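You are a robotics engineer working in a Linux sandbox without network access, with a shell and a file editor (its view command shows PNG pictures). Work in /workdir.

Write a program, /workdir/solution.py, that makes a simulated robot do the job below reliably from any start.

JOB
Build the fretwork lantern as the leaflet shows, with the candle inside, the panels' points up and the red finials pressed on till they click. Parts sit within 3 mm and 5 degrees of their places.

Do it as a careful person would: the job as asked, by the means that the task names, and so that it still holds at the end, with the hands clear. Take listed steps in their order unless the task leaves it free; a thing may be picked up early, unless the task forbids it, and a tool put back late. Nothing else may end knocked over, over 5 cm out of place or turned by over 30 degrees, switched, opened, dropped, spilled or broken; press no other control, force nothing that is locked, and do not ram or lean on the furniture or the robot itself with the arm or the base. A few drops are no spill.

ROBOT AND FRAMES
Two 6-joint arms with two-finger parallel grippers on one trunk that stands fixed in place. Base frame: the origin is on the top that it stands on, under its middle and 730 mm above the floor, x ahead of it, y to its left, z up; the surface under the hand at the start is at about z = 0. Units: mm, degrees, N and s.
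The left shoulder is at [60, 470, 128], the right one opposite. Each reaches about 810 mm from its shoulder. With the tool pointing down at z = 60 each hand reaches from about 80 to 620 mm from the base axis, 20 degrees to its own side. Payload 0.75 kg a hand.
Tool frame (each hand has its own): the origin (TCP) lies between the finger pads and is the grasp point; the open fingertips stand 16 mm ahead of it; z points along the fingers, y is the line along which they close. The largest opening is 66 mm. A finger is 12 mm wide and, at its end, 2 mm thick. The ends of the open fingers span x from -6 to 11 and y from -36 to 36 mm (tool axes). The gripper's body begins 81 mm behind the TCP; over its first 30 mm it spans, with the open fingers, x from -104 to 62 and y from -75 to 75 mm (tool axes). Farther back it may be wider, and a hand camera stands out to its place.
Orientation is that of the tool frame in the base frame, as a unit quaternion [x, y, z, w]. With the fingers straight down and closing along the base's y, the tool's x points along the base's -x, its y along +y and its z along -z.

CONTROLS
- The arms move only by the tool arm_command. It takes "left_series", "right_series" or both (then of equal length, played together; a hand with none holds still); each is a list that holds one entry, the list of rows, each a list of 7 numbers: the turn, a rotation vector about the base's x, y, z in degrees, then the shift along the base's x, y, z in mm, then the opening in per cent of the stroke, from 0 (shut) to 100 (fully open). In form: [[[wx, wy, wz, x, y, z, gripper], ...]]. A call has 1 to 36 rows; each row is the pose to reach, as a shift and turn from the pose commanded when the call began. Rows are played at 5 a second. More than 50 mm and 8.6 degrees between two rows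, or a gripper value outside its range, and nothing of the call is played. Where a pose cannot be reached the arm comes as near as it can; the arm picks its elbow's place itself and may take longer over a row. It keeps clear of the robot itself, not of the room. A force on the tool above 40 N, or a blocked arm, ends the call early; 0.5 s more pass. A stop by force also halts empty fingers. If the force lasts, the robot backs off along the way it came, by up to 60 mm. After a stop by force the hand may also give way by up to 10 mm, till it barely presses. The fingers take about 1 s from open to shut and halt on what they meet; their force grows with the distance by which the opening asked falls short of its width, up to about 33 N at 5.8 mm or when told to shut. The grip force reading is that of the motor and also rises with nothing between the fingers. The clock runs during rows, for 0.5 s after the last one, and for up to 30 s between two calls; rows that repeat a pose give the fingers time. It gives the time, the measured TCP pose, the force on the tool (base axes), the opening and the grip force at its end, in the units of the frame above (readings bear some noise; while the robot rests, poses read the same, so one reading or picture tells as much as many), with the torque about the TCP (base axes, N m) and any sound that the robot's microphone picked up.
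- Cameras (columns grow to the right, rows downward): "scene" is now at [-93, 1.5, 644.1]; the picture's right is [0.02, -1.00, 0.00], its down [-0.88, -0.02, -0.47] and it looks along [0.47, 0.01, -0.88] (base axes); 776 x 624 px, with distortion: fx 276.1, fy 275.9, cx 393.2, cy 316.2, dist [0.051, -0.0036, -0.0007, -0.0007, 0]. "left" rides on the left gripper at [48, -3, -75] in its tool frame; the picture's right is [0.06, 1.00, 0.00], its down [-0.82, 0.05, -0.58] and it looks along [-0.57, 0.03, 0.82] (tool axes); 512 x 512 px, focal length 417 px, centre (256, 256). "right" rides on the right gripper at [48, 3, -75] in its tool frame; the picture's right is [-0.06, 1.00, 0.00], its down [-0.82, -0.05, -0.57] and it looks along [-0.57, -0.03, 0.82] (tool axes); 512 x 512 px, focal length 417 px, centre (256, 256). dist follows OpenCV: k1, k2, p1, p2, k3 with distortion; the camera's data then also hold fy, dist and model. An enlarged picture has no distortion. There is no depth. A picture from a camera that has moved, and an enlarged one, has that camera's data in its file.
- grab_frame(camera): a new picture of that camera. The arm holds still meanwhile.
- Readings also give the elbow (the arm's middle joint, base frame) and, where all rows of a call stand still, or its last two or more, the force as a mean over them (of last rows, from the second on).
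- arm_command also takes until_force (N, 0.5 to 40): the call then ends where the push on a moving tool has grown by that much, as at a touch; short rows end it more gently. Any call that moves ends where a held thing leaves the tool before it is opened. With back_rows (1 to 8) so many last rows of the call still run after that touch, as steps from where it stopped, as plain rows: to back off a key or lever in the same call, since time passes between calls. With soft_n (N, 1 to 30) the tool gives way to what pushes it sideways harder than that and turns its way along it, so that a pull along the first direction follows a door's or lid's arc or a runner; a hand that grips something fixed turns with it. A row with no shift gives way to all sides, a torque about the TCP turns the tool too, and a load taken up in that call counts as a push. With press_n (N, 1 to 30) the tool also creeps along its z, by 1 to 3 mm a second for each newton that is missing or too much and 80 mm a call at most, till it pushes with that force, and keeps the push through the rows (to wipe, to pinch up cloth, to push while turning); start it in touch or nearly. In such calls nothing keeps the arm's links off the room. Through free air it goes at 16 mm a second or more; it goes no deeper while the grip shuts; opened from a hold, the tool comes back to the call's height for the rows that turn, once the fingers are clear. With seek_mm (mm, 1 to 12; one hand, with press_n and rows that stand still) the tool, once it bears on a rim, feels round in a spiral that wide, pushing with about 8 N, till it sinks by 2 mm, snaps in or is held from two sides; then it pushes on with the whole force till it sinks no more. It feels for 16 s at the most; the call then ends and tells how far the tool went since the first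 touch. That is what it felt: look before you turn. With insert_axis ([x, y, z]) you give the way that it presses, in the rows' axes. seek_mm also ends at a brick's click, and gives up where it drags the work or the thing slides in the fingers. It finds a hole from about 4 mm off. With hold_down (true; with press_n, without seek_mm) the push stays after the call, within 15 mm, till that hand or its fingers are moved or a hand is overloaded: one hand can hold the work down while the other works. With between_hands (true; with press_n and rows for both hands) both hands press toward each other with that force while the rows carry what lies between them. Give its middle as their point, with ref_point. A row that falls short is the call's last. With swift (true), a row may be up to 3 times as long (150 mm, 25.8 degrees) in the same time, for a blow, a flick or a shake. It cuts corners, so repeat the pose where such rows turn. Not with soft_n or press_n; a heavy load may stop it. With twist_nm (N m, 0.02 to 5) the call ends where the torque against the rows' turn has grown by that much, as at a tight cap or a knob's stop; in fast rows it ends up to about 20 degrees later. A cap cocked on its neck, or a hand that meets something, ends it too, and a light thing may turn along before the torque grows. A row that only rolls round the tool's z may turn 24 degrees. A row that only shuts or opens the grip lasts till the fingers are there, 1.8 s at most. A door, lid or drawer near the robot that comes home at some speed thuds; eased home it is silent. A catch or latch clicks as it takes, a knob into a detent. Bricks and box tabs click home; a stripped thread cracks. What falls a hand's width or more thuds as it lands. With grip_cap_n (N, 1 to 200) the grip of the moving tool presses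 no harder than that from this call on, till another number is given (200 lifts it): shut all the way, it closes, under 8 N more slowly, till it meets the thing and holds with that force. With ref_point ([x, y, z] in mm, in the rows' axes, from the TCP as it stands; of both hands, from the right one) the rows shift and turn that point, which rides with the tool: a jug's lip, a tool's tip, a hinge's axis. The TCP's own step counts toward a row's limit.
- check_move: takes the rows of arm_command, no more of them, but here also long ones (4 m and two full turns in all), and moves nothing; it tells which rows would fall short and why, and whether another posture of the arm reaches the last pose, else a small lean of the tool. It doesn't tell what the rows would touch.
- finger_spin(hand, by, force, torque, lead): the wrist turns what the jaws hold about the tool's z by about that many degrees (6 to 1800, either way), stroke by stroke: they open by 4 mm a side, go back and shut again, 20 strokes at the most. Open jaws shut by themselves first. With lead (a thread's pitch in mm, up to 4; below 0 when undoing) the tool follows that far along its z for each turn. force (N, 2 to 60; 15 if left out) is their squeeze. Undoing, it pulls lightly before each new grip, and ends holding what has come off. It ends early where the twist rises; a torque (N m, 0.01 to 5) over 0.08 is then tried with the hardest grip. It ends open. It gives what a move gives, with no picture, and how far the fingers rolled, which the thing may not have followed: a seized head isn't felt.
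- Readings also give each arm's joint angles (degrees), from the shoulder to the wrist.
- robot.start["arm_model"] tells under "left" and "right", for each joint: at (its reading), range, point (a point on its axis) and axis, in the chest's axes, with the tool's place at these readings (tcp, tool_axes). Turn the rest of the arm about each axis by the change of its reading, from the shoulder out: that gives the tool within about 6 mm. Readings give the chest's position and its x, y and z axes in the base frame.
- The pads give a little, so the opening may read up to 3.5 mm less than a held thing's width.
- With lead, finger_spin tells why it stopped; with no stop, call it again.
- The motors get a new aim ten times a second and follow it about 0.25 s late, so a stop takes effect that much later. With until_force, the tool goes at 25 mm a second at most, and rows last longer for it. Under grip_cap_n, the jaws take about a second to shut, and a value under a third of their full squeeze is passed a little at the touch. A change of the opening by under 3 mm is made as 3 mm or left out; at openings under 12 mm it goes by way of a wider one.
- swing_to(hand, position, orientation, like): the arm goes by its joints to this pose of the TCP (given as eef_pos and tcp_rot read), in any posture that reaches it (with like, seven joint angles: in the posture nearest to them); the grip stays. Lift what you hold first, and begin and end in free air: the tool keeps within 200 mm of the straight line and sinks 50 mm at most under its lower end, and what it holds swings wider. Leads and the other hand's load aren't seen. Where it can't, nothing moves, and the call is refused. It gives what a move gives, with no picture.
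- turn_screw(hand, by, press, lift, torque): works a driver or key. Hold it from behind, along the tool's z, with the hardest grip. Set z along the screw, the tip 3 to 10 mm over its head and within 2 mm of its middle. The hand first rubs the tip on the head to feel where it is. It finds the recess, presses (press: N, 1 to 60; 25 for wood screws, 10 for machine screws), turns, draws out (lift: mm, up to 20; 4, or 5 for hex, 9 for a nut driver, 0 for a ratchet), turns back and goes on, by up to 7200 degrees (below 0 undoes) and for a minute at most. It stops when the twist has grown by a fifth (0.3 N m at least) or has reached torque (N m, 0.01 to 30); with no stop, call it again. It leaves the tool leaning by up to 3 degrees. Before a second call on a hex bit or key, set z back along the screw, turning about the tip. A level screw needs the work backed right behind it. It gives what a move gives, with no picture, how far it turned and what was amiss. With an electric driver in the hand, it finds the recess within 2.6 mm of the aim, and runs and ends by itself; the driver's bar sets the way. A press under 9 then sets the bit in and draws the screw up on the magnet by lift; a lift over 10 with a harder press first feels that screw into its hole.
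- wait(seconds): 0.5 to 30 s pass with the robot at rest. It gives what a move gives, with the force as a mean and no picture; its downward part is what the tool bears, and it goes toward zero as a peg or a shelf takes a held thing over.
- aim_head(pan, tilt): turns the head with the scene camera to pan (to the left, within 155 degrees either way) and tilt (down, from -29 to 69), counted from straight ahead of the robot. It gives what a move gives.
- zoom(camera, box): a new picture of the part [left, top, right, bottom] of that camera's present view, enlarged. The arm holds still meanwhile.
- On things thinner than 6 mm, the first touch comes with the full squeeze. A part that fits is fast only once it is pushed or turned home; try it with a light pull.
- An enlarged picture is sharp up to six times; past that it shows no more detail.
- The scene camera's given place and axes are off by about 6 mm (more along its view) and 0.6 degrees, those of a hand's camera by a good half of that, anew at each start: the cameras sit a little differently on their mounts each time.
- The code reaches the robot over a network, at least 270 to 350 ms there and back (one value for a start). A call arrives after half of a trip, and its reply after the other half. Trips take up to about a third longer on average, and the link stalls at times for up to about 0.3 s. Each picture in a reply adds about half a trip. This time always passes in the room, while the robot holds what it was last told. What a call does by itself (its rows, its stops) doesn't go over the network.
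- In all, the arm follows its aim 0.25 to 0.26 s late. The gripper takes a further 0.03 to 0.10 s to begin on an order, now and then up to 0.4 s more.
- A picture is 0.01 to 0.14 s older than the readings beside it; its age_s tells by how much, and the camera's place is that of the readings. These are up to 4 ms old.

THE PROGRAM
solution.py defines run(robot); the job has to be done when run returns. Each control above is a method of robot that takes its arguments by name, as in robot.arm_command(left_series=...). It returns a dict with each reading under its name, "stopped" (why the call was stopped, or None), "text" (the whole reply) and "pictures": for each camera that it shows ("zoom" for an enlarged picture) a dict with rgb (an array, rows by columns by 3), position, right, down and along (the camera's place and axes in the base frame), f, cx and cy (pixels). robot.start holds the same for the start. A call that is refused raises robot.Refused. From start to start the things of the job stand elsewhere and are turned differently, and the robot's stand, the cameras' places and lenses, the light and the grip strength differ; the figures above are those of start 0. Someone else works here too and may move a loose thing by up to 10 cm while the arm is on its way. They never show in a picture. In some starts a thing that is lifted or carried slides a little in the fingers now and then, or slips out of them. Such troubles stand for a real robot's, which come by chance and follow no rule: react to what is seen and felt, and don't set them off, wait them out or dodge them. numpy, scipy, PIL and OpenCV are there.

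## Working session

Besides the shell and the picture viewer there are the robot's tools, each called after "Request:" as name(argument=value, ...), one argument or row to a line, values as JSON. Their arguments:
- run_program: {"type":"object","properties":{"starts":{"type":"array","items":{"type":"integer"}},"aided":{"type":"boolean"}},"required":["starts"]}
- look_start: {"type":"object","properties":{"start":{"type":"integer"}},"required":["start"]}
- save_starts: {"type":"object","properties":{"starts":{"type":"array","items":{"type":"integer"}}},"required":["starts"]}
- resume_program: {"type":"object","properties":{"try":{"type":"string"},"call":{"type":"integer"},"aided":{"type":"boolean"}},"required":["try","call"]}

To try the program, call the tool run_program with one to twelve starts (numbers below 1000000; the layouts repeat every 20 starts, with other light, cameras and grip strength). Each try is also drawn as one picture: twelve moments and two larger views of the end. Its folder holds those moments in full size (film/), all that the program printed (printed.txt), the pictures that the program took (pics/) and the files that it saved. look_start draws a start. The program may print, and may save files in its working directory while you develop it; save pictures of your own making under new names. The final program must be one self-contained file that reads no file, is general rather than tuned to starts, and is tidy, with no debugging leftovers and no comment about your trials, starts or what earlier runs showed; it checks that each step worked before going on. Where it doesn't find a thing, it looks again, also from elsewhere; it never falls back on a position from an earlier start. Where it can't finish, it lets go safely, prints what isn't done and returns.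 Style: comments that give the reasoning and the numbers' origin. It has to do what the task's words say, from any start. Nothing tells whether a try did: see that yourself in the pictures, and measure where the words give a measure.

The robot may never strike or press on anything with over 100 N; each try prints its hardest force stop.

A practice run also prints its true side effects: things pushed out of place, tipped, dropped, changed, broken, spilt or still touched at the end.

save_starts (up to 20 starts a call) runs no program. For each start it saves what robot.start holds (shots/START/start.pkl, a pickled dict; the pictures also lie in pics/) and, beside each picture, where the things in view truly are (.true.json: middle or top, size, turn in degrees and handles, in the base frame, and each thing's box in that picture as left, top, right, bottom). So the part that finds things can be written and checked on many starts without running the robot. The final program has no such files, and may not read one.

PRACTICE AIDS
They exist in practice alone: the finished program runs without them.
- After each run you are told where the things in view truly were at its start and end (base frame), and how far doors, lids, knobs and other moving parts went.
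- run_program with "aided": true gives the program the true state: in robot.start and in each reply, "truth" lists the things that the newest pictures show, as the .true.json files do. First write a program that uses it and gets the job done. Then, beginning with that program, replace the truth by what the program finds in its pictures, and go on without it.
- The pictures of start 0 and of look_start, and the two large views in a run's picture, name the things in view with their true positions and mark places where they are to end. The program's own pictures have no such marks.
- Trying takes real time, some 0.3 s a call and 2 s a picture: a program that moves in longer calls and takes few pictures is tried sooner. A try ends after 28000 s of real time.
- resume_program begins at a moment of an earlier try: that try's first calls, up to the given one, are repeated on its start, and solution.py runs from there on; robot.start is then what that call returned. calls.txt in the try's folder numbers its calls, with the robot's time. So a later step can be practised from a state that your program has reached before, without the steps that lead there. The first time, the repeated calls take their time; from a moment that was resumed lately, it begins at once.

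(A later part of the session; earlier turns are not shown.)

Request:
run_program(
  starts=[2000,2001,2002,2003,2004,2005,2006,2007,2008,2009,2010,2011],
)

```text
start 2000: the program ran to its end; ended at 1490 s after 655 calls; force stops 0; side effects: none; picture: runs/059_start2000/film.png
truly, at the start (base frame, mm): lantern foot middle [220.0, 24.0, 11.0], turned 168.0 degrees; grooved post middle [173.0, 336.0, 75.0], turned 0.0 degrees; fretwork panel middle [303.0, 322.0, 56.0], turned 0.0 degrees; grooved post middle [173.0, 282.0, 75.0], turned 90.0 degrees; fretwork panel middle [303.0, 268.0, 56.0], turned 0.0 degrees; grooved post middle [173.0, 228.0, 75.0], turned -90.0 degrees; fretwork panel middle [303.0, 218.0, 56.0], turned 0.0 degrees; grooved post middle [173.0, 174.0, 75.0], turned 0.0 degrees; fretwork panel middle [303.0, 168.0, 56.0], turned 0.0 degrees; brass candle cup middle [429.0, -285.0, 7.0], turned 40.0 degrees; votive candle middle [160.0, -102.0, 20.0], turned -34.0 degrees; lantern roof middle [348.0, -155.0, 17.0], turned -90.0 degrees; brass cowl middle [40.0, -316.0, 20.0], turned -137.0 degrees; wooden finial middle [341.0, -352.0, 12.0], turned -132.0 degrees; wooden finial middle [384.0, 98.0, 12.0], turned -40.0 degrees; wooden finial middle [362.0, 46.0, 12.0], turned -123.0 degrees
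truly, at the end (base frame, mm): lantern foot middle [236.0, 51.0, 11.0], turned 150.0 degrees; grooved post middle [299.0, 68.0, 77.0], turned -30.0 degrees; fretwork panel middle [276.0, 28.0, 74.0], turned 60.0 degrees; grooved post middle [219.0, 114.0, 77.0], turned 60.0 degrees; grooved post middle [253.0, -12.0, 77.0], turned -120.0 degrees; fretwork panel middle [197.0, 74.0, 74.0], turned 60.0 degrees; grooved post middle [173.0, 35.0, 77.0], turned 150.0 degrees; fretwork panel middle [213.0, 12.0, 74.0], turned -30.0 degrees; lantern roof middle [236.0, 52.0, 132.0], turned -30.0 degrees; brass cowl middle [235.0, 52.0, 150.0], turned 147.0 degrees; wooden finial middle [173.0, 35.0, 149.0], turned -102.0 degrees; wooden finial middle [253.0, -12.0, 149.0], turned 73.0 degrees; wooden finial middle [299.0, 68.0, 149.0], turned -123.0 degrees; wooden finial middle [219.0, 114.0, 149.0], turned 174.0 degrees
Trouble: the finial isn't where it was.
Trouble: the lantern isn't where it was.
The lantern is built.

start 2001: the program ran to its end; ended at 1405 s after 668 calls; force stops 0; side effects: none; picture: runs/059_start2001/film.png
truly, at the start (base frame, mm): lantern foot middle [342.0, 39.0, 11.0], turned 165.0 degrees; grooved post middle [273.0, 336.0, 75.0], turned 0.0 degrees; fretwork panel middle [403.0, 322.0, 56.0], turned 0.0 degrees; grooved post middle [273.0, 282.0, 75.0], turned 90.0 degrees; fretwork panel middle [403.0, 268.0, 56.0], turned 0.0 degrees; grooved post middle [273.0, 228.0, 75.0], turned -90.0 degrees; fretwork panel middle [403.0, 218.0, 56.0], turned 0.0 degrees; grooved post middle [273.0, 174.0, 75.0], turned 0.0 degrees; fretwork panel middle [403.0, 168.0, 56.0], turned 0.0 degrees; brass candle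 cup middle [96.0, 53.0, 7.0], turned -50.0 degrees; votive candle middle [109.0, -230.0, 20.0], turned 85.0 degrees; lantern roof middle [418.0, -129.0, 15.0], turned -89.0 degrees; brass cowl middle [216.0, -140.0, 20.0], turned 118.0 degrees; wooden finial middle [280.0, -270.0, 12.0], turned -18.0 degrees; wooden finial middle [342.0, -265.0, 12.0], turned 111.0 degrees; wooden finial middle [435.0, -312.0, 12.0], turned -131.0 degrees
truly, at the end (base frame, mm): lantern foot middle [271.0, 37.0, 11.0], turned 161.0 degrees; grooved post middle [299.0, -21.0, 77.0], turned -109.0 degrees; fretwork panel middle [255.0, -6.0, 74.0], turned 161.0 degrees; grooved post middle [212.0, 9.0, 77.0], turned 161.0 degrees; fretwork panel middle [314.0, 22.0, 74.0], turned 71.0 degrees; grooved post middle [329.0, 66.0, 77.0], turned -19.0 degrees; fretwork panel middle [285.0, 81.0, 74.0], turned -20.0 degrees; grooved post middle [242.0, 96.0, 77.0], turned 71.0 degrees; fretwork panel middle [228.0, 53.0, 74.0], turned -109.0 degrees; brass candle cup middle [271.0, 38.0, 24.0], turned -85.0 degrees; votive candle middle [270.0, 38.0, 40.0], turned 80.0 degrees; lantern roof middle [270.0, 37.0, 132.0], turned -109.0 degrees; brass cowl middle [270.0, 37.0, 150.0], turned 129.0 degrees; wooden finial middle [242.0, 97.0, 149.0], turned -69.0 degrees; wooden finial middle [329.0, 66.0, 149.0], turned -179.0 degrees; wooden finial middle [212.0, 9.0, 149.0], turned -120.0 degrees
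Trouble: the finial has caught on something.
The lantern is built.

start 2002: the program ran to its end; ended at 1396 s after 634 calls; force stops 0; side effects: none; picture: runs/059_start2002/film.png
truly, at the start (base frame, mm): lantern foot middle [163.0, 17.0, 11.0], turned 131.0 degrees; grooved post middle [173.0, 336.0, 75.0], turned 0.0 degrees; fretwork panel middle [303.0, 322.0, 56.0], turned 0.0 degrees; grooved post middle [173.0, 282.0, 75.0], turned 90.0 degrees; fretwork panel middle [303.0, 268.0, 56.0], turned 0.0 degrees; grooved post middle [173.0, 228.0, 75.0], turned -90.0 degrees; fretwork panel middle [303.0, 218.0, 56.0], turned 0.0 degrees; grooved post middle [173.0, 174.0, 75.0], turned 0.0 degrees; fretwork panel middle [303.0, 168.0, 56.0], turned 0.0 degrees; brass candle cup middle [142.0, -193.0, 7.0], turned 7.0 degrees; votive candle middle [295.0, -44.0, 20.0], turned 117.0 degrees; lantern roof middle [348.0, -155.0, 17.0], turned -90.0 degrees; brass cowl middle [345.0, -299.0, 20.0], turned 136.0 degrees; wooden finial middle [20.0, -196.0, 12.0], turned -27.0 degrees; wooden finial middle [249.0, -227.0, 12.0], turned 117.0 degrees; wooden finial middle [288.0, 101.0, 12.0], turned 123.0 degrees
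truly, at the end (base frame, mm): lantern foot middle [238.0, 56.0, 11.0], turned 59.0 degrees; grooved post middle [302.0, 71.0, 77.0], turned -32.0 degrees; grooved post middle [223.0, 119.0, 77.0], turned 59.0 degrees; fretwork panel middle [262.0, 95.0, 74.0], turned -32.0 degrees; grooved post middle [254.0, -7.0, 77.0], turned -121.0 degrees; fretwork panel middle [199.0, 80.0, 74.0], turned 59.0 degrees; grooved post middle [175.0, 40.0, 77.0], turned 149.0 degrees; fretwork panel middle [214.0, 16.0, 74.0], turned -31.0 degrees; brass candle cup middle [239.0, 55.0, 24.0], turned 3.0 degrees; lantern roof middle [238.0, 56.0, 132.0], turned -121.0 degrees; brass cowl middle [238.0, 55.0, 150.0], turned -166.0 degrees; wooden finial middle [175.0, 40.0, 149.0], turned -27.0 degrees; wooden finial middle [302.0, 71.0, 149.0], turned 87.0 degrees; wooden finial middle [254.0, -7.0, 149.0], turned 136.0 degrees; wooden finial middle [223.0, 119.0, 149.0], turned -11.0 degrees
The lantern is built.

start 2003: the program ran to its end; ended at 1264 s after 589 calls; force stops 0; side effects: none; picture: runs/059_start2003/film.png
truly, at the start (base frame, mm): lantern foot middle [228.0, 40.0, 11.0], turned -85.0 degrees; grooved post middle [173.0, 336.0, 75.0], turned 0.0 degrees; fretwork panel middle [303.0, 322.0, 56.0], turned 0.0 degrees; grooved post middle [173.0, 282.0, 75.0], turned 90.0 degrees; fretwork panel middle [303.0, 268.0, 56.0], turned 0.0 degrees; grooved post middle [173.0, 228.0, 75.0], turned -90.0 degrees; fretwork panel middle [303.0, 218.0, 56.0], turned 0.0 degrees; grooved post middle [173.0, 174.0, 75.0], turned 0.0 degrees; fretwork panel middle [303.0, 168.0, 56.0], turned 0.0 degrees; brass candle cup middle [177.0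, -354.0, 7.0], turned -34.0 degrees; votive candle middle [339.0, -47.0, 20.0], turned 141.0 degrees; lantern roof middle [348.0, -155.0, 17.0], turned -90.0 degrees; brass cowl middle [20.0, -289.0, 20.0], turned 144.0 degrees; wooden finial middle [98.0, -332.0, 12.0], turned -17.0 degrees; wooden finial middle [27.0, -76.0, 12.0], turned -121.0 degrees; wooden finial middle [82.0, -84.0, 12.0], turned 78.0 degrees
truly, at the end (base frame, mm): lantern foot middle [244.0, 44.0, 11.0], turned -110.0 degrees; grooved post middle [185.0, 16.0, 77.0], turned 160.0 degrees; fretwork panel middle [288.0, 28.0, 74.0], turned 70.0 degrees; grooved post middle [216.0, 102.0, 77.0], turned 70.0 degrees; fretwork panel middle [260.0, 87.0, 74.0], turned -20.0 degrees; grooved post middle [272.0, -16.0, 77.0], turned -110.0 degrees; fretwork panel middle [201.0, 59.0, 74.0], turned -109.0 degrees; grooved post middle [303.0, 71.0, 77.0], turned -20.0 degrees; fretwork panel middle [229.0, -1.0, 74.0], turned 160.0 degrees; brass candle cup middle [244.0, 43.0, 24.0], turned -84.0 degrees; votive candle middle [245.0, 43.0, 40.0], turned 136.0 degrees; lantern roof middle [244.0, 43.0, 132.0], turned -110.0 degrees; brass cowl middle [244.0, 43.0, 150.0], turned 94.0 degrees; wooden finial middle [303.0, 71.0, 149.0], turned -143.0 degrees; wooden finial middle [185.0, 16.0, 149.0], turned 172.0 degrees; wooden finial middle [216.0, 102.0, 149.0], turned 28.0 degrees
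Trouble: the foot isn't where it was.
The lantern is built.

start 2004: the program ran to its end; ended at 1537 s after 767 calls; force stops 0; side effects: none; picture: runs/059_start2004/film.png
truly, at the start (base frame, mm): lantern foot middle [274.0, 1.0, 11.0], turned -96.0 degrees; grooved post middle [173.0, 336.0, 75.0], turned 0.0 degrees; fretwork panel middle [303.0, 322.0, 56.0], turned 0.0 degrees; grooved post middle [173.0, 282.0, 75.0], turned 90.0 degrees; fretwork panel middle [303.0, 268.0, 56.0], turned 0.0 degrees; grooved post middle [173.0, 228.0, 75.0], turned -90.0 degrees; fretwork panel middle [303.0, 218.0, 56.0], turned 0.0 degrees; grooved post middle [173.0, 174.0, 75.0], turned 0.0 degrees; fretwork panel middle [303.0, 168.0, 56.0], turned 0.0 degrees; brass candle cup middle [117.0, -346.0, 7.0], turned -74.0 degrees; votive candle middle [205.0, -247.0, 20.0], turned -50.0 degrees; lantern roof middle [348.0, -155.0, 17.0], turned -90.0 degrees; brass cowl middle [454.0, -298.0, 20.0], turned -39.0 degrees; wooden finial middle [153.0, -104.0, 12.0], turned -131.0 degrees; wooden finial middle [80.0, -181.0, 12.0], turned 163.0 degrees; wooden finial middle [104.0, -286.0, 12.0], turned 137.0 degrees
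truly, at the end (base frame, mm): lantern foot middle [295.0, 29.0, 11.0], turned -112.0 degrees; grooved post middle [355.0, 55.0, 77.0], turned -22.0 degrees; fretwork panel middle [338.0, 12.0, 74.0], turned 68.0 degrees; grooved post middle [269.0, 89.0, 77.0], turned 69.0 degrees; fretwork panel middle [313.0, 72.0, 74.0], turned -22.0 degrees; grooved post middle [321.0, -31.0, 77.0], turned -112.0 degrees; fretwork panel middle [252.0, 46.0, 74.0], turned -112.0 degrees; grooved post middle [235.0, 4.0, 77.0], turned 158.0 degrees; fretwork panel middle [278.0, -14.0, 74.0], turned 158.0 degrees; brass candle cup middle [295.0, 30.0, 24.0], turned -171.0 degrees; votive candle middle [295.0, 31.0, 40.0], turned -42.0 degrees; lantern roof middle [295.0, 30.0, 132.0], turned -112.0 degrees; brass cowl middle [454.0, -298.0, 20.0], turned -39.0 degrees; wooden finial middle [355.0, 55.0, 149.0], turned 176.0 degrees; wooden finial middle [62.0, -169.0, 11.0], turned 38.0 degrees; wooden finial middle [269.0, 89.0, 149.0], turned 14.0 degrees
Trouble: the finial isn't where it was.
Trouble: the right arm was stopped: stopped in row 5 (right hand): the held thing left the tool; the commanded pose is now the measured one.
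Trouble: neither arm can bring the finial to its place.
Trouble: neither arm can bring the finial to its place.
Trouble: neither arm can bring the finial to its place.
Trouble: neither arm can bring the finial to its place.
Trouble: neither arm can bring the finial to its place.
Trouble: neither arm can bring the finial to its place.
Trouble: neither arm can bring the finial to its place.
Trouble: neither arm can bring the finial to its place.
Trouble: neither arm can bring the finial to its place.
Trouble: neither arm can bring the finial to its place.
Trouble: neither arm can bring the finial to its place.
Trouble: neither arm can bring the finial to its place.
Not yet built in: finial (1), cowl (1)

start 2005: the program ran to its end; ended at 1508 s after 670 calls; force stops 0; side effects: none; picture: runs/059_start2005/film.png
truly, at the start (base frame, mm): lantern foot middle [108.0, 209.0, 11.0], turned 134.0 degrees; grooved post middle [223.0, 286.0, 75.0], turned 0.0 degrees; fretwork panel middle [353.0, 272.0, 56.0], turned 0.0 degrees; grooved post middle [223.0, 232.0, 75.0], turned 90.0 degrees; fretwork panel middle [353.0, 218.0, 56.0], turned 0.0 degrees; grooved post middle [223.0, 178.0, 75.0], turned -90.0 degrees; fretwork panel middle [353.0, 168.0, 56.0], turned 0.0 degrees; grooved post middle [223.0, 124.0, 75.0], turned 0.0 degrees; fretwork panel middle [353.0, 118.0, 56.0], turned 0.0 degrees; brass candle cup middle [241.0, -238.0, 7.0], turned 68.0 degrees; votive candle middle [386.0, -37.0, 20.0], turned 10.0 degrees; lantern roof middle [398.0, -205.0, 17.0], turned -90.0 degrees; brass cowl middle [91.0, -244.0, 20.0], turned 33.0 degrees; wooden finial middle [300.0, -401.0, 12.0], turned 104.0 degrees; wooden finial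 middle [326.0, 63.0, 12.0], turned -43.0 degrees; wooden finial middle [257.0, 38.0, 12.0], turned -90.0 degrees
truly, at the end (base frame, mm): lantern foot middle [298.0, 17.0, 11.0], turned -112.0 degrees; grooved post middle [272.0, 77.0, 77.0], turned 69.0 degrees; fretwork panel middle [281.0, -25.0, 74.0], turned 158.0 degrees; grooved post middle [238.0, -9.0, 77.0], turned 159.0 degrees; fretwork panel middle [341.0, 0.0, 74.0], turned 68.0 degrees; grooved post middle [358.0, 43.0, 77.0], turned -22.0 degrees; fretwork panel middle [315.0, 60.0, 74.0], turned -21.0 degrees; grooved post middle [324.0, -42.0, 77.0], turned -111.0 degrees; fretwork panel middle [255.0, 34.0, 74.0], turned -111.0 degrees; brass candle cup middle [298.0, 17.0, 24.0], turned 79.0 degrees; votive candle middle [298.0, 16.0, 40.0], turned 19.0 degrees; lantern roof middle [298.0, 18.0, 132.0], turned -22.0 degrees; brass cowl middle [298.0, 19.0, 150.0], turned -30.0 degrees; wooden finial middle [272.0, 77.0, 149.0], turned 127.0 degrees; wooden finial middle [324.0, -42.0, 149.0], turned -126.0 degrees; wooden finial middle [238.0, -9.0, 149.0], turned -21.0 degrees
Trouble: the fingers can't get round the candle.
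The lantern is built.

start 2006: the program ran to its end; ended at 1399 s after 639 calls; force stops 0; side effects: none; picture: runs/059_start2006/film.png
truly, at the start (base frame, mm): lantern foot middle [190.0, 42.0, 11.0], turned -89.0 degrees; grooved post middle [173.0, 336.0, 75.0], turned 0.0 degrees; fretwork panel middle [303.0, 322.0, 56.0], turned 0.0 degrees; grooved post middle [173.0, 282.0, 75.0], turned 90.0 degrees; fretwork panel middle [303.0, 268.0, 56.0], turned 0.0 degrees; grooved post middle [173.0, 228.0, 75.0], turned -90.0 degrees; fretwork panel middle [303.0, 218.0, 56.0], turned 0.0 degrees; grooved post middle [173.0, 174.0, 75.0], turned 0.0 degrees; fretwork panel middle [303.0, 168.0, 56.0], turned 0.0 degrees; brass candle cup middle [66.0, -161.0, 7.0], turned -152.0 degrees; votive candle middle [150.0, -76.0, 20.0], turned 18.0 degrees; lantern roof middle [348.0, -155.0, 17.0], turned -90.0 degrees; brass cowl middle [316.0, 22.0, 20.0], turned 96.0 degrees; wooden finial middle [222.0, -220.0, 12.0], turned 128.0 degrees; wooden finial middle [165.0, -340.0, 12.0], turned -39.0 degrees; wooden finial middle [252.0, -292.0, 12.0], turned 70.0 degrees
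truly, at the end (base frame, mm): lantern foot middle [255.0, 36.0, 11.0], turned -111.0 degrees; grooved post middle [195.0, 9.0, 77.0], turned 159.0 degrees; fretwork panel middle [297.0, 19.0, 74.0], turned 69.0 degrees; grooved post middle [228.0, 95.0, 77.0], turned 69.0 degrees; fretwork panel middle [271.0, 78.0, 74.0], turned -20.0 degrees; grooved post middle [281.0, -24.0, 77.0], turned -111.0 degrees; fretwork panel middle [211.0, 51.0, 74.0], turned -111.0 degrees; grooved post middle [314.0, 62.0, 77.0], turned -21.0 degrees; fretwork panel middle [238.0, -8.0, 74.0], turned 159.0 degrees; brass candle cup middle [255.0, 36.0, 24.0], turned -158.0 degrees; votive candle middle [256.0, 37.0, 40.0], turned 14.0 degrees; lantern roof middle [254.0, 36.0, 132.0], turned -21.0 degrees; brass cowl middle [253.0, 36.0, 150.0], turned 120.0 degrees; wooden finial middle [281.0, -24.0, 149.0], turned 121.0 degrees; wooden finial middle [195.0, 9.0, 149.0], turned -94.0 degrees; wooden finial middle [314.0, 62.0, 149.0], turned 97.0 degrees
Trouble: the finial isn't where it was.
The lantern is built.

start 2007: the program ran to its end; ended at 1291 s after 574 calls; force stops 0; side effects: none; picture: runs/059_start2007/film.png
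truly, at the start (base frame, mm): lantern foot middle [175.0, -36.0, 11.0], turned 37.0 degrees; grooved post middle [173.0, 336.0, 75.0], turned 0.0 degrees; fretwork panel middle [303.0, 322.0, 56.0], turned 0.0 degrees; grooved post middle [173.0, 282.0, 75.0], turned 90.0 degrees; fretwork panel middle [303.0, 268.0, 56.0], turned 0.0 degrees; grooved post middle [173.0, 228.0, 75.0], turned -90.0 degrees; fretwork panel middle [303.0, 218.0, 56.0], turned 0.0 degrees; grooved post middle [173.0, 174.0, 75.0], turned 0.0 degrees; fretwork panel middle [303.0, 168.0, 56.0], turned 0.0 degrees; brass candle cup middle [203.0, -280.0, 7.0], turned 0.0 degrees; votive candle middle [109.0, -173.0, 20.0], turned 37.0 degrees; lantern roof middle [359.0, -154.0, 17.0], turned -94.0 degrees; brass cowl middle [272.0, -381.0, 20.0], turned 103.0 degrees; wooden finial middle [-10.0, -204.0, 12.0], turned -68.0 degrees; wooden finial middle [18.0, 91.0, 12.0], turned 13.0 degrees; wooden finial middle [47.0, -130.0, 12.0], turned 5.0 degrees
truly, at the end (base frame, mm): lantern foot middle [260.0, 39.0, 11.0], turned 70.0 degrees; grooved post middle [319.0, 66.0, 77.0], turned -20.0 degrees; fretwork panel middle [303.0, 23.0, 74.0], turned 70.0 degrees; grooved post middle [232.0, 98.0, 77.0], turned 70.0 degrees; fretwork panel middle [275.0, 82.0, 74.0], turned -20.0 degrees; grooved post middle [287.0, -20.0, 77.0], turned -110.0 degrees; fretwork panel middle [217.0, 55.0, 74.0], turned -110.0 degrees; grooved post middle [201.0, 12.0, 77.0], turned 160.0 degrees; fretwork panel middle [244.0, -4.0, 74.0], turned 160.0 degrees; brass candle cup middle [260.0, 39.0, 24.0], turned 12.0 degrees; votive candle middle [259.0, 39.0, 40.0], turned -13.0 degrees; lantern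 roof middle [259.0, 39.0, 132.0], turned -20.0 degrees; brass cowl middle [259.0, 40.0, 150.0], turned 159.0 degrees; wooden finial middle [201.0, 12.0, 149.0], turned -132.0 degrees; wooden finial middle [287.0, -20.0, 149.0], turned 82.0 degrees; wooden finial middle [232.0, 98.0, 149.0], turned -31.0 degrees
The lantern is built.

start 2008: the program ran to its end; ended at 1303 s after 590 calls; force stops 0; side effects: none; picture: runs/059_start2008/film.png
truly, at the start (base frame, mm): lantern foot middle [345.0, 14.0, 11.0], turned 114.0 degrees; grooved post middle [273.0, 336.0, 75.0], turned 0.0 degrees; fretwork panel middle [403.0, 322.0, 56.0], turned 0.0 degrees; grooved post middle [273.0, 282.0, 75.0], turned 90.0 degrees; fretwork panel middle [403.0, 268.0, 56.0], turned 0.0 degrees; grooved post middle [273.0, 228.0, 75.0], turned -90.0 degrees; fretwork panel middle [403.0, 218.0, 56.0], turned 0.0 degrees; grooved post middle [273.0, 174.0, 75.0], turned 0.0 degrees; fretwork panel middle [403.0, 168.0, 56.0], turned 0.0 degrees; brass candle cup middle [71.0, -155.0, 7.0], turned 108.0 degrees; votive candle middle [243.0, -334.0, 20.0], turned 145.0 degrees; lantern roof middle [394.0, -205.0, 14.0], turned -97.0 degrees; brass cowl middle [530.0, -343.0, 20.0], turned 41.0 degrees; wooden finial middle [77.0, 145.0, 12.0], turned -52.0 degrees; wooden finial middle [157.0, -76.0, 12.0], turned 97.0 degrees; wooden finial middle [263.0, -252.0, 12.0], turned 37.0 degrees
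truly, at the end (base frame, mm): lantern foot middle [267.0, 40.0, 11.0], turned 160.0 degrees; grooved post middle [208.0, 13.0, 77.0], turned 160.0 degrees; fretwork panel middle [311.0, 23.0, 74.0], turned 70.0 degrees; grooved post middle [240.0, 99.0, 77.0], turned 69.0 degrees; grooved post middle [295.0, -19.0, 77.0], turned -110.0 degrees; fretwork panel middle [224.0, 56.0, 74.0], turned 70.0 degrees; fretwork panel middle [252.0, -4.0, 74.0], turned 159.0 degrees; brass candle cup middle [268.0, 41.0, 24.0], turned 102.0 degrees; votive candle middle [268.0, 41.0, 40.0], turned 170.0 degrees; lantern roof middle [268.0, 40.0, 132.0], turned 160.0 degrees; brass cowl middle [268.0, 40.0, 150.0], turned 99.0 degrees; wooden finial middle [240.0, 99.0, 149.0], turned -94.0 degrees; wooden finial middle [208.0, 13.0, 149.0], turned 107.0 degrees; wooden finial middle [295.0, -19.0, 149.0], turned 83.0 degrees; wooden finial middle [327.0, 67.0, 149.0], turned 126.0 degrees; sliding fretwork lid middle [156.0, 790.0, 22.0], turned -90.0 degrees
Trouble: the finial isn't where it was.
The lantern is built.

start 2009: the program ran to its end; ended at 1196 s after 542 calls; force stops 0; side effects: none; picture: runs/059_start2009/film.png
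truly, at the start (base frame, mm): lantern foot middle [109.0, 232.0, 11.0], turned -30.0 degrees; grooved post middle [273.0, 336.0, 75.0], turned 0.0 degrees; fretwork panel middle [403.0, 322.0, 56.0], turned 0.0 degrees; grooved post middle [273.0, 282.0, 75.0], turned 90.0 degrees; fretwork panel middle [403.0, 268.0, 56.0], turned 0.0 degrees; grooved post middle [273.0, 228.0, 75.0], turned -90.0 degrees; fretwork panel middle [403.0, 218.0, 56.0], turned 0.0 degrees; grooved post middle [273.0, 174.0, 75.0], turned 0.0 degrees; fretwork panel middle [403.0, 168.0, 56.0], turned 0.0 degrees; brass candle cup middle [414.0, 57.0, 7.0], turned -171.0 degrees; votive candle middle [163.0, -150.0, 20.0], turned -67.0 degrees; lantern roof middle [454.0, -182.0, 17.0], turned -88.0 degrees; brass cowl middle [367.0, -318.0, 20.0], turned 157.0 degrees; wooden finial middle [475.0, 126.0, 12.0], turned 69.0 degrees; wooden finial middle [227.0, -300.0, 12.0], turned 180.0 degrees; wooden finial middle [398.0, -16.0, 12.0], turned 169.0 degrees
truly, at the end (base frame, mm): lantern foot middle [249.0, 55.0, 11.0], turned -20.0 degrees; grooved post middle [190.0, 28.0, 77.0], turned 160.0 degrees; grooved post middle [222.0, 114.0, 77.0], turned 70.0 degrees; grooved post middle [276.0, -4.0, 77.0], turned -110.0 degrees; fretwork panel middle [207.0, 72.0, 74.0], turned -110.0 degrees; grooved post middle [308.0, 83.0, 77.0], turned -20.0 degrees; fretwork panel middle [233.0, 11.0, 74.0], turned -20.0 degrees; votive candle middle [250.0, 57.0, 40.0], turned -87.0 degrees; lantern roof middle [249.0, 56.0, 132.0], turned -21.0 degrees; brass cowl middle [249.0, 56.0, 150.0], turned -149.0 degrees; wooden finial middle [308.0, 83.0, 149.0], turned 69.0 degrees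; wooden finial middle [190.0, 28.0, 149.0], turned 97.0 degrees; wooden finial middle [276.0, -4.0, 149.0], turned -138.0 degrees; wooden finial middle [222.0, 114.0, 149.0], turned 56.0 degrees; sliding fretwork lid middle [156.0, 790.0, 22.0], turned -90.0 degrees
The lantern is built.

start 2010: the program ran to its end; ended at 1287 s after 565 calls; force stops 0; side effects: none; picture: runs/059_start2010/film.png
truly, at the start (base frame, mm): lantern foot middle [246.0, 8.0, 11.0], turned -93.0 degrees; grooved post middle [173.0, 336.0, 75.0], turned 0.0 degrees; fretwork panel middle [303.0, 322.0, 56.0], turned 0.0 degrees; grooved post middle [173.0, 282.0, 75.0], turned 90.0 degrees; fretwork panel middle [303.0, 268.0, 56.0], turned 0.0 degrees; grooved post middle [173.0, 228.0, 75.0], turned -90.0 degrees; fretwork panel middle [303.0, 218.0, 56.0], turned 0.0 degrees; grooved post middle [173.0, 174.0, 75.0], turned 0.0 degrees; fretwork panel middle [303.0, 168.0, 56.0], turned 0.0 degrees; brass candle cup middle [42.0, -166.0, 7.0], turned -49.0 degrees; votive candle middle [383.0, 9.0, 20.0], turned 137.0 degrees; lantern roof middle [348.0, -155.0, 17.0], turned -90.0 degrees; brass cowl middle [207.0, -284.0, 20.0], turned -100.0 degrees; wooden finial middle [230.0, -186.0, 12.0], turned 90.0 degrees; wooden finial middle [116.0, 14.0, 12.0], turned -22.0 degrees; wooden finial middle [76.0, -34.0, 12.0], turned 59.0 degrees
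truly, at the end (base frame, mm): lantern foot middle [263.0, 51.0, 11.0], turned -107.0 degrees; grooved post middle [321.0, 81.0, 77.0], turned -17.0 degrees; fretwork panel middle [219.0, 65.0, 74.0], turned -107.0 degrees; grooved post middle [206.0, 21.0, 77.0], turned 162.0 degrees; fretwork panel middle [249.0, 7.0, 74.0], turned 162.0 degrees; grooved post middle [293.0, -7.0, 77.0], turned -107.0 degrees; fretwork panel middle [307.0, 37.0, 74.0], turned 73.0 degrees; grooved post middle [233.0, 109.0, 77.0], turned 73.0 degrees; lantern roof middle [264.0, 51.0, 132.0], turned 73.0 degrees; brass cowl middle [264.0, 52.0, 150.0], turned -73.0 degrees; wooden finial middle [206.0, 21.0, 149.0], turned -3.0 degrees; wooden finial middle [233.0, 109.0, 149.0], turned -69.0 degrees; wooden finial middle [321.0, 81.0, 149.0], turned 11.0 degrees; wooden finial middle [293.0, -7.0, 149.0], turned -172.0 degrees
Trouble: the lantern isn't where it was.
The lantern is built.

start 2011: the program ran to its end; ended at 1402 s after 606 calls; force stops 0; side effects: none; picture: runs/059_start2011/film.png
truly, at the start (base frame, mm): lantern foot middle [419.0, -57.0, 11.0], turned -92.0 degrees; grooved post middle [273.0, 236.0, 75.0], turned 0.0 degrees; fretwork panel middle [403.0, 222.0, 56.0], turned 0.0 degrees; grooved post middle [273.0, 182.0, 75.0], turned 90.0 degrees; fretwork panel middle [403.0, 168.0, 56.0], turned 0.0 degrees; grooved post middle [273.0, 128.0, 75.0], turned -90.0 degrees; fretwork panel middle [403.0, 118.0, 56.0], turned 0.0 degrees; grooved post middle [273.0, 74.0, 75.0], turned 0.0 degrees; fretwork panel middle [403.0, 68.0, 56.0], turned 0.0 degrees; brass candle cup middle [247.0, -23.0, 7.0], turned 142.0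 degrees; votive candle middle [228.0, -223.0, 20.0], turned -68.0 degrees; lantern roof middle [448.0, -255.0, 17.0], turned -90.0 degrees; brass cowl middle [40.0, -187.0, 20.0], turned 37.0 degrees; wooden finial middle [397.0, -350.0, 12.0], turned 55.0 degrees; wooden finial middle [248.0, -130.0, 12.0], turned -13.0 degrees; wooden finial middle [325.0, -399.0, 12.0], turned -145.0 degrees
truly, at the end (base frame, mm): lantern foot middle [158.0, 182.0, 11.0], turned -100.0 degrees; grooved post middle [211.0, 219.0, 77.0], turned -10.0 degrees; fretwork panel middle [113.0, 190.0, 74.0], turned 80.0 degrees; grooved post middle [105.0, 144.0, 77.0], turned 170.0 degrees; fretwork panel middle [150.0, 136.0, 74.0], turned -10.0 degrees; grooved post middle [196.0, 129.0, 77.0], turned -100.0 degrees; grooved post middle [120.0, 235.0, 77.0], turned 80.0 degrees; votive candle middle [158.0, 180.0, 40.0], turned -62.0 degrees; lantern roof middle [158.0, 182.0, 132.0], turned -100.0 degrees; brass cowl middle [159.0, 182.0, 150.0], turned -33.0 degrees; wooden finial middle [211.0, 219.0, 149.0], turned -178.0 degrees; wooden finial middle [120.0, 235.0, 149.0], turned -8.0 degrees; wooden finial middle [196.0, 129.0, 149.0], turned -168.0 degrees; wooden finial middle [105.0, 144.0, 149.0], turned -118.0 degrees; sliding fretwork lid middle [156.0, 690.0, 22.0], turned -90.0 degrees
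The lantern is built.
```

```bash
cd /workdir && n=$(grep -n "checkpoint install14" runs/059_start2004/log.txt | cut -d: -f1); grep -n "TROUBLE\|checkpoint install1[0-9]" runs/059_start2004/log.txt | cut -c1-150 | head -12; tail -n 75 runs/059_start2004/log.txt | grep -v settle | cut -c1-200 | head -60; ls runs/059_start2004/*.pkl
```

```text
315:502 1086 checkpoint install10
328:525 1138 checkpoint install11
348:558 1208 checkpoint install12
369:593 1286 checkpoint install13
372:596 1299 TROUBLE the finial isn't where it was
383:620 1351 TROUBLE the right arm was stopped: stopped in row 5 (right hand): the held thing left the tool; the commanded pose is now the measured on
405:665 1447 checkpoint install14
406:665 1447 TROUBLE neither arm can bring the finial to its place
408:677 1459 TROUBLE neither arm can bring the finial to its place
410:686 1466 TROUBLE neither arm can bring the finial to its place
412:695 1474 TROUBLE neither arm can bring the finial to its place
414:704 1481 TROUBLE neither arm can bring the finial to its place
569 1230    hold [-0.37 -1.05  0.19 -0.05 -0.65  0.09] 21.6
572 1238       guides [ 0.03 -0.27]
572 1238    aim 0 miss [-2.75  0.77  2.02] turn [-0.63  0.49  0.2 ] reg [ 0.85 -0.95  0.14]
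579 1250       guides [0.13 0.1 ]
579 1250    try 1 miss [-0.41  0.58 -7.91] -7.9 turn [ 0.19 -0.09  0.2 ] F [1.0, 0.3, 0.2] reg [ 0.65 -0.98  0.03]
580 1254    lower 0 3.0 [ 1.1   1.08  0.21  0.51 -0.22 -0.28] [2.2, 4.6, 2.5]
584 1258    left at 0.86 216 [-0.42  0.48  0.49  0.54  0.5   0.  ] 2
591 1281    ! arm_command None ['heard: snap']
591 1281    press left 9 [ 0.37  1.08 -0.47] [ 0.38  0.09 -0.12] [-2.5, 1.9, 9.3]
593 1286 checkpoint install13
593 1286 finial direct right 1.5 lean 20 [101.7, -286.9, -0.3, 0.4, -0.8, -180.0] [268.2, 87.3, 138.8, 0.0, 0.0, 83.1]
596 1299    seen 0.0 [0. 0. 0. 0. 0. 0.]
596 1299 TROUBLE the finial isn't where it was
609 1317    lantern 0.87 796 [-0.16  0.04 -0.46  0.06  0.02 -0.03]
609 1317    found finial 0 [144.6, -360.0, -0.4, -0.7, -0.4, 0.0]
611 1328    seen 1.0 [-1.08  0.22 -0.77 -0.16 -0.16  0.  ]
611 1328    refound finial 2 0 [143.3, -359.5, -0.7, -0.2, -0.3, -0.0]
611 1328 finial direct right 2.1 lean 20 [77.8, -181.9, -0.3, -0.4, 0.3, 165.0] [268.2, 87.3, 138.8, 0.0, 0.0, 83.1]
613 1337    seen 0.9 [-1.18  0.91 -0.7   0.52 -0.24  0.  ]
619 1348    hold [-0.51 -1.1  -0.42 -0.3  -0.48  0.12] 20.8
620 1351    ! arm_command stopped in row 5 (right hand): the held thing left the tool; the commanded pose is now the measured one ['stopped in row 5 (right hand): the held thing left the tool; the com
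620 1351 TROUBLE the right arm was stopped: stopped in row 5 (right hand): the held thing left the tool; the commanded pose is now the measured one
633 1366    lantern 0.87 796 [-0.15  0.04 -0.49  0.06  0.02 -0.04]
633 1366    found finial 1 [68.0, -180.5, 10.3, -96.0, 47.8, 95.2]
635 1377    seen 1.0 [-1.13  2.14 -1.41  0.09  0.07  0.66]
635 1377    refound finial 2 1 [66.9, -178.5, 9.2, -96.3, 47.2, 95.8]
635 1377 finial direct right 2.8 lean 30 [143.3, -359.5, -0.7, -0.3, -0.1, 60.0] [268.2, 87.3, 138.8, 0.0, 0.0, -66.9]
637 1382    seen 1.0 [ 0.29 -0.27 -0.32 -0.   -0.13 -0.  ]
643 1393    hold [ 0.01 -1.09  0.18 -0.21 -0.12 -0.21] 21.2
646 1402       guides [-0.23 -0.29]
646 1402    aim 0 miss [ 3.99 -3.18  3.14] turn [-1.16 -0.05  0.05] reg [ 0.38 -0.85 -0.17]
652 1413       guides [-0.32 -0.05]
652 1413    try 1 miss [ 0.78  0.22 -3.91] -3.9 turn [ 0.97  0.25 -0.27] F [1.2, 1.2, 0.7] reg [ 0.  0. -0.]
653 1417    lower 0 3.0 [-1.91 -0.05  3.07  0.34  0.01  0.05] [-0.3, -1.8, 0.0]
657 1421    left at 0.98 208 [-0.07  0.11  0.7   0.19  0.31  0.  ] 2
663 1442    ! arm_command None ['heard: snap']
663 1442    press left 9 [-1.05  1.51 -1.11] [ 0.17 -0.08  0.16] [0.4, -1.8, 13.7]
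665 1447 checkpoint install14
665 1447 TROUBLE neither arm can bring the finial to its place
677 1459    lantern 0.8 872 [-0.1  -0.07 -0.19 -0.04 -0.25 -0.03]
677 1459 TROUBLE neither arm can bring the finial to its place
686 1466    lantern 0.8 872 [-0.1  -0.07 -0.18 -0.04 -0.24 -0.02]
686 1466 TROUBLE neither arm can bring the finial to its place
695 1474    lantern 0.79 872 [-0.11 -0.07 -0.2  -0.04 -0.24 -0.03]
695 1474 TROUBLE neither arm can bring the finial to its place
704 1481    lantern 0.8 872 [-0.1  -0.08 -0.19 -0.04 -0.25 -0.03]
704 1481 TROUBLE neither arm can bring the finial to its place
713 1488    lantern 0.81 872 [-0.09 -0.07 -0.19 -0.04 -0.25 -0.02]
713 1488 TROUBLE neither arm can bring the finial to its place
722 1496    lantern 0.79 872 [-0.08 -0.07 -0.21 -0.04 -0.26 -0.02]
722 1496 TROUBLE neither arm can bring the finial to its place
731 1503    lantern 0.79 872 [-0.1  -0.07 -0.19 -0.04 -0.24 -0.03]
731 1503 TROUBLE neither arm can bring the finial to its place
740 1510    lantern 0.8 872 [-0.1  -0.07 -0.2  -0.04 -0.24 -0.03]
740 1510 TROUBLE neither arm can bring the finial to its place
749 1518    lantern 0.8 873 [-0.09 -0.07 -0.19 -0.04 -0.25 -0.02]
749 1518 TROUBLE neither arm can bring the finial to its place
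758 1525    lantern 0.8 872 [-0.09 -0.08 -0.2  -0.04 -0.25 -0.03]
758 1525 TROUBLE neither arm can bring the finial to its place
767 1533    lantern 0.79 872 [-0.09 -0.06 -0.2  -0.03 -0.24 -0.03]
runs/059_start2004/cp_find_foot0.pkl
runs/059_start2004/cp_find_kit0.pkl
runs/059_start2004/cp_install1.pkl
runs/059_start2004/cp_install10.pkl
runs/059_start2004/cp_install11.pkl
runs/059_start2004/cp_install12.pkl
runs/059_start2004/cp_install13.pkl
runs/059_start2004/cp_install14.pkl
runs/059_start2004/cp_install2.pkl
runs/059_start2004/cp_install3.pkl
runs/059_start2004/cp_install4.pkl
runs/059_start2004/cp_install5.pkl
runs/059_start2004/cp_install6.pkl
runs/059_start2004/cp_install7.pkl
runs/059_start2004/cp_install8.pkl
runs/059_start2004/cp_install9.pkl
runs/059_start2004/cp_place_foot0.pkl
runs/059_start2004/ov13.pkl
runs/059_start2004/ov59.pkl
runs/059_start2004/ov609.pkl
runs/059_start2004/ov633.pkl
runs/059_start2004/ov677.pkl
runs/059_start2004/ov686.pkl
runs/059_start2004/ov695.pkl
runs/059_start2004/ov704.pkl
runs/059_start2004/ov713.pkl
runs/059_start2004/ov722.pkl
runs/059_start2004/ov731.pkl
runs/059_start2004/ov740.pkl
runs/059_start2004/ov749.pkl
runs/059_start2004/ov758.pkl
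runs/059_start2004/ov767.pkl
```

```bash
cd /workdir && cat src/h_plan.py; cat dev/cp.py | head -40
```

```text
# ----------------------------------------------------------------------------
# Planning: which arm takes a part and how, and by what way it gets there.
# ----------------------------------------------------------------------------
class Thing:
    """A part of the kit. Once built in, it moves with the foot: seat is its pose in the foot's frame,
    and place is what that should be. home is where it was last taken from.
    It is done once it has been seen in its place, or has clicked there.
    tried are the arms and grasps with which it has been gone for where it is.
    Unless it is sure, it may rest otherwise than it seems to."""

    def __init__(self, kind, pose, rest, sure=True):
        self.kind, self.pose, self.rest, self.sure = kind, pose, rest, sure
        self.seat = self.place = self.home = None
        self.done, self.tried = False, []

    def solids(self):
        return self.kind.shape.placed(self.pose)

    @property
    def tumbled(self):
        return tilt_of(self.pose) > 10


BACK_OFF = 45.0         # the hand looks at a part from this far back, and leaves it that way
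SWEEP = np.array([8.0, 9.0, 7.5, 3.5, 4.5, 2.0])        # mm that the hand sweeps for a degree of each joint, at most
FINGER_POINTS = np.vstack([piece.surface(step) for piece, step in zip(FINGER, (4.0, 8.0))])
BODY_POINTS = np.vstack([piece.surface(11.0) for piece in HAND_BODY])
# The head's mast, which leans back, and the arms' own bases with their plates.
STAND = [(Solid(np.vstack([ring(46, 0), ring(34, 60), ring(25, 450, (-110, 0))])), frame())] + [
    (Solid(np.vstack([ring(r, z) for r, z in profile])), frame([60, y, 0]))
    for y in (470, -470) for profile in (((118, 0), (118, 14)), ((80, 0), (80, 80), (60, 170)))]


class Room:
    """Tells how much room an arm has, with its fingers at some opening and maybe a part in them."""

    def __init__(self, arm, solids, opening, load=None, hold=None):
        self.arm = arm
        self.planes = [np.c_[s.planes[:, :3] @ T[:3, :3].T, s.planes[:, 3] - s.planes[:, :3] @ T[:3, :3].T @ T[:3, 3]]
                       for s, T in solids]
        corners = [apply(T, s.corners) for s, T in solids]
        self.low, self.high = np.array([c.min(axis=0) for c in corners]), np.array([c.max(axis=0) for c in corners])
        finger = FINGER_POINTS + (0, opening / 2, 0)
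        self.points = np.vstack([finger, finger * (1, -1, 1), BODY_POINTS])
        # The fingertips are known best; farther up the hand, up to 6 mm are kept in reserve.
        self.reserve = np.clip((10 - self.points[:, 2]) / 15, 0, 6)
        if load is not None:
            self.points = np.vstack([self.points, apply(hold, load.cloud)])
            self.reserve = np.r_[self.reserve, np.zeros(len(load.cloud))]
        self.reserve = np.r_[self.reserve, np.full(8, 45.0)]        # the forearm's half thickness

    def at(self, q, enough):
        """The least gap at these readings; any gap over enough counts as enough."""
        elbow, wrist, tool = self.arm.links(q + self.arm.errors[:6])
        points = np.vstack([apply(tool, self.points), np.linspace(wrist, 0.6 * elbow + 0.4 * wrist, 8)])
        points += self.arm.errors[12:]
        gap = min(enough, (points[:, 2] - self.reserve).min())
        low, high = points - (self.reserve + enough)[:, None], points + (self.reserve + enough)[:, None]
        for k in np.flatnonzero(((self.low < high.max(axis=0)) & (self.high > low.min(axis=0))).all(axis=1)):
            near = ((low < self.high[k]) & (high > self.low[k])).all(axis=1)
            if near.any():
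                planes = self.planes[k]
                gap = min(gap, ((points[near] @ planes[:, :3].T + planes[:, 3]).max(axis=1) - self.reserve[near]).min())
        return gap

    def along(self, T, way, margin):
        """The least gap, up to 8 mm, as the tool moves from T by way; below zero where that takes a joint
        within margin of its limit."""
        path = self.arm.readings(np.array([shifted(T, way * t) for t in np.linspace(1, 0, 2 + int(norm(way) / 12))]))
        return min(self.at(q, 8.0) for q in path) if self.arm.allows(path, margin).all() else -99.0

    def way_out(self, q, margin, give):
        """Joint angles from q to where the arm has margin to spare: straight up, or else back along the fingers,
        as nearly as the joints allow. A tight gap may shrink by give on the way."""
        T, least = self.arm.tool_at(q), min(self.at(q, margin), 3.0) - give
        for way in (UP, -T[:3, 2], unit(UP + unit(self.arm.shoulder - T[:3, 3]))):
            path = [q]
            for far in range(10, 300, 10):
                gap = self.at(path[-1], margin)
                if gap >= margin:
                    return path
                path.append(np.clip(self.arm.readings(shifted(T, far * way)), Arm.LOW - 1, Arm.HIGH + 1))
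                if gap < least or not np.abs(path[-1] - path[-2]).max() < 7:        # too long for a row, or too far
                    break
        return None

    def is_clear(self, a, b, margin):
        steps = int(np.abs(b - a) @ SWEEP / max(margin, 12)) + 2
        order = sorted(np.linspace(0, 1, steps + 1)[1:-1], key=lambda t: abs(t - 0.5) * 7 % 1)
        return all(self.at(a + (b - a) * t, margin) >= 0.9 * margin for t in order)

    def vias(self, a, b, margin):
        """Postures to pass on the way from a to b: the shortest way through a web of random ones."""
        if self.is_clear(a, b, margin):
            return [a, b]
        drawn = a + (b - a) * RANDOM.uniform(-0.1, 1.1, (120, 1)).clip(0, 1)
        drawn += RANDOM.normal(size=(120, 6)) * (9, 10, 12, 0, 10, 0)
        drawn[:, 1] -= RANDOM.uniform(0, 18, 120)       # the shoulder lifts the hand over things
        drawn = np.clip(drawn, Arm.LOW + 1, Arm.HIGH - 1)
        nodes = np.array([a, b] + [q for q in drawn if self.at(q, margin + 5) >= margin + 5])
        cost = lengths((nodes[:, None] - nodes[None]) * SWEEP) + 60.0
        checked = set()
        for _ in range(250):
            distance, before = dijkstra(cost, indices=1, return_predecessors=True)
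            if not np.isfinite(distance[0]):
                break
            way = [0]
            while way[-1] != 1:
                way.append(before[way[-1]])
            for i, j in zip(way, way[1:]):
                if (i, j) not in checked and not self.is_clear(nodes[i], nodes[j], margin):
                    cost[i, j] = cost[j, i] = np.inf
                    break
                checked.add((i, j))
            else:
                return list(nodes[way])
        return None

    def route(self, q):
        """Rows of joint angles from where the arm is to q: up, across and down, with as much room as can be had."""
        for margin, give in ((24.0, 1.0), (14.0, 1.0), (7.0, 1.0), (7.0, 6.0)):
            up, down = self.way_out(self.arm.q, margin, give), self.way_out(q, margin, 1.0)
            vias = self.vias(up[-1], down[-1], margin) if up and down else None
            if vias:
                across = [row for a, b in zip(vias, vias[1:]) for row in self.arm.between(a, b, pace=1.4 * margin + 2)]
                return up[1:] + across + down[-2::-1]
        raise Trouble(f"the {self.arm.name} arm has no free way there")


def strain(arm, poses, rise, margin=2.0):
    """A price on tool poses near the joints' limits, where the arm is stretched or clumsy, at the pose itself
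    and rise above it. Poses with the palm within 190 mm of the arm's own base are often refused."""
    prices = []
    for T in (poses, shifted(poses, rise * UP)):
        q = arm.readings(T)
        waist, _, elbow, roll, bend, spin = np.moveaxis(q, -1, 0)
        palm = lengths(T[..., :3, 3] - 80 * T[..., :3, 2] - (arm.shoulder - 28 * UP))
        # Each term is how far a comfortable value is passed, over what costs one.
        over = [(waist - 68) / 5.5, (48 - elbow) / 13, (abs(roll) - 80) / 24.5, (30 - bend) / 12, (bend - 112) / 11,
                (abs(spin) - 140) / 17.5, (195 - palm) / 12]
        price = (np.maximum(over, 0) ** 2).sum(axis=0)
        possible = arm.allows(q, margin) & ((T[..., 2, 2] < -0.45) | (T[..., 2, 3] > 65))     # else the table is met
        prices.append(np.where(possible, price + (roll / 150) ** 2 + (spin / 250) ** 2, np.inf))
    return np.maximum(*prices)


def grasps(holds):
    """The tool's poses in a part's frame, each with its price.
    A leaning fingertip is raised so that its corner goes no lower."""
    for point, bearing, lean, price in holds:
        R, a = pointing(bearing, lean), np.radians(lean)
        yield frame(np.add(point, (4.0 * abs(np.cos(a)) + 5.5 * abs(np.sin(a))) * UP) - R @ PAD, R), price


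def steep_holds(kind):
    """Further holds, from the side and from below, for a part that has tumbled: all in which the fingers miss it."""
    finger = FINGER_POINTS + (0, kind.width / 2 + 1.5, 0)
    both = np.vstack([finger, finger * (1, -1, 1)])
    holds = [((0, 0, kind.waist - 5.5), bearing, lean, 0.0) for bearing in sorted({hold[1] for hold in kind.holds})
             for lean in range(-165, 181, 15) if kind.waist and not -60 < lean < 60]
    return [hold for hold, (grasp, _) in zip(holds, grasps(holds))
            if all(solid.distance(apply(inv(T) @ grasp, both)).min() > 0 for solid, T in kind.shape.solids)]


def turned(kind, poses):
    """For each pose, all those in which the part looks the same."""
    return np.array(poses)[:, None] @ np.array([frame(R=rot_z(a)) for a in kind.turns])


def handling(arms, kind, poses, rise, margin=2.0):
    """The price of having a part at each of these poses, for every arm and grasp, whatever stands round it.
    The prices at both ends of a move add up to the move's."""
    poses = turned(kind, poses)
    return np.array([strain(arm, poses @ grasp, rise, margin).min(axis=1) + price / 2
                     for arm in arms for grasp, price in grasps(kind.holds)]).T


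def best_station(room, kind, poses, grasp, rise, limit=np.inf, tight=False):
    """Of a part's poses, the one at which this grasp comes cheapest, and its price. The hand must be free there,
    and to move along its fingers and straight up by rise; coming near to what is under its tips costs nothing.
    A plan keeps some margin. A tight one uses that up, as when the part is already held, or can't be had otherwise."""
    poses = turned(kind, poses).reshape(-1, 4, 4)
    least, margin = (-3.0, 0.0) if tight else (0.3, 2.0)
    prices, best = strain(room.arm, poses @ grasp, rise, margin), (limit, None)
    for k in np.argsort(prices):
        if prices[k] >= best[0]:
            break
        gap = room.at(room.arm.readings(poses[k] @ grasp), 8.0)
        if gap > least:
            T = shifted(poses[k] @ grasp, 5 * UP)
            gap = min(room.along(T, -BACK_OFF * T[:3, 2], margin / 2), room.along(T, (rise - 5) * UP, margin / 2))
        if gap > least and prices[k] + (8.0 - gap) / 3 < best[0]:
            best = (prices[k] + (8.0 - gap) / 3, poses[k])
    return best


class Plan:
    """Which arm takes a thing, which turn of it is counted from, the tool's pose in that frame, and where it goes."""

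    def __init__(self, thing, arm, turn, grasp, goal, cost):
        self.thing, self.arm, self.turn, self.grasp, self.goal, self.cost = thing, arm, turn, grasp, goal, cost


def make_plan(arms, solids, thing, lift, goals, rise, holds=None, tight=False):
    """The cheapest way to take a thing, lift it, and lower it from rise to one of goals; None if there is none."""
    kind, best = thing.kind, Plan(thing, None, None, None, None, 99.0)
    rooms = [Room(arm, solids, kind.opening) for arm in arms]
    # A camera's error may put a thing a few millimetres into the table.
    start = shifted(thing.pose, max(-apply(thing.pose, kind.cloud)[:, 2].min(), 0) * UP)
    for (grasp, price), room in itertools.product(grasps(holds or kind.holds), rooms):
        price += 2.0 * sum(arm is room.arm and np.allclose(grasp, other) for arm, other in thing.tried)
        here, source = best_station(room, kind, [start], grasp, lift, best.cost - price, tight)
        if source is not None:
            there, goal = best_station(room, kind, goals, grasp, rise, best.cost - price - here)
            if goal is not None:
                best = Plan(thing, room.arm, inv(start) @ source, grasp, goal, price + here + there)
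    return best if best.arm else None
exec(open('/workdir/dev/load.py').read())
def brief(T): return np.r_[T[:3,3],yaw_of(T)].round().astype(int).tolist()
def log(*a): print(*a)
class Un(pickle.Unpickler):
    def persistent_load(s,i):
        K={k.name:k for k in KIT}
        return None if i=='robot' else (K[i[0]].rests+K[i[0]].leanings)[i[1]] if isinstance(i,tuple) else globals()[i[1:]] if i[0]=='#' else K[i]
    def find_class(s,m,n):
        return globals()[n] if n in globals() and isinstance(globals()[n],type) and m not in('numpy','builtins') and not m.startswith('numpy') else super().find_class(m,n)
def cp(path): return Un(open(path,'rb')).load()[1]
def pic(R,n):
    a=cv2.imread(R+'fit/%04d.jpg'%n); s=lambda im:cv2.resize(im,(32,32),interpolation=cv2.INTER_AREA).astype(float)
    fs=sorted(glob.glob(R+'pics/*.png')); fs=[f for f in fs if n-20<int(f.split('/')[-1].split('_')[0])<n*1.4+20]
    return min(fs,key=lambda f:np.abs(s(cv2.imread(f))-s(a)).mean())
```

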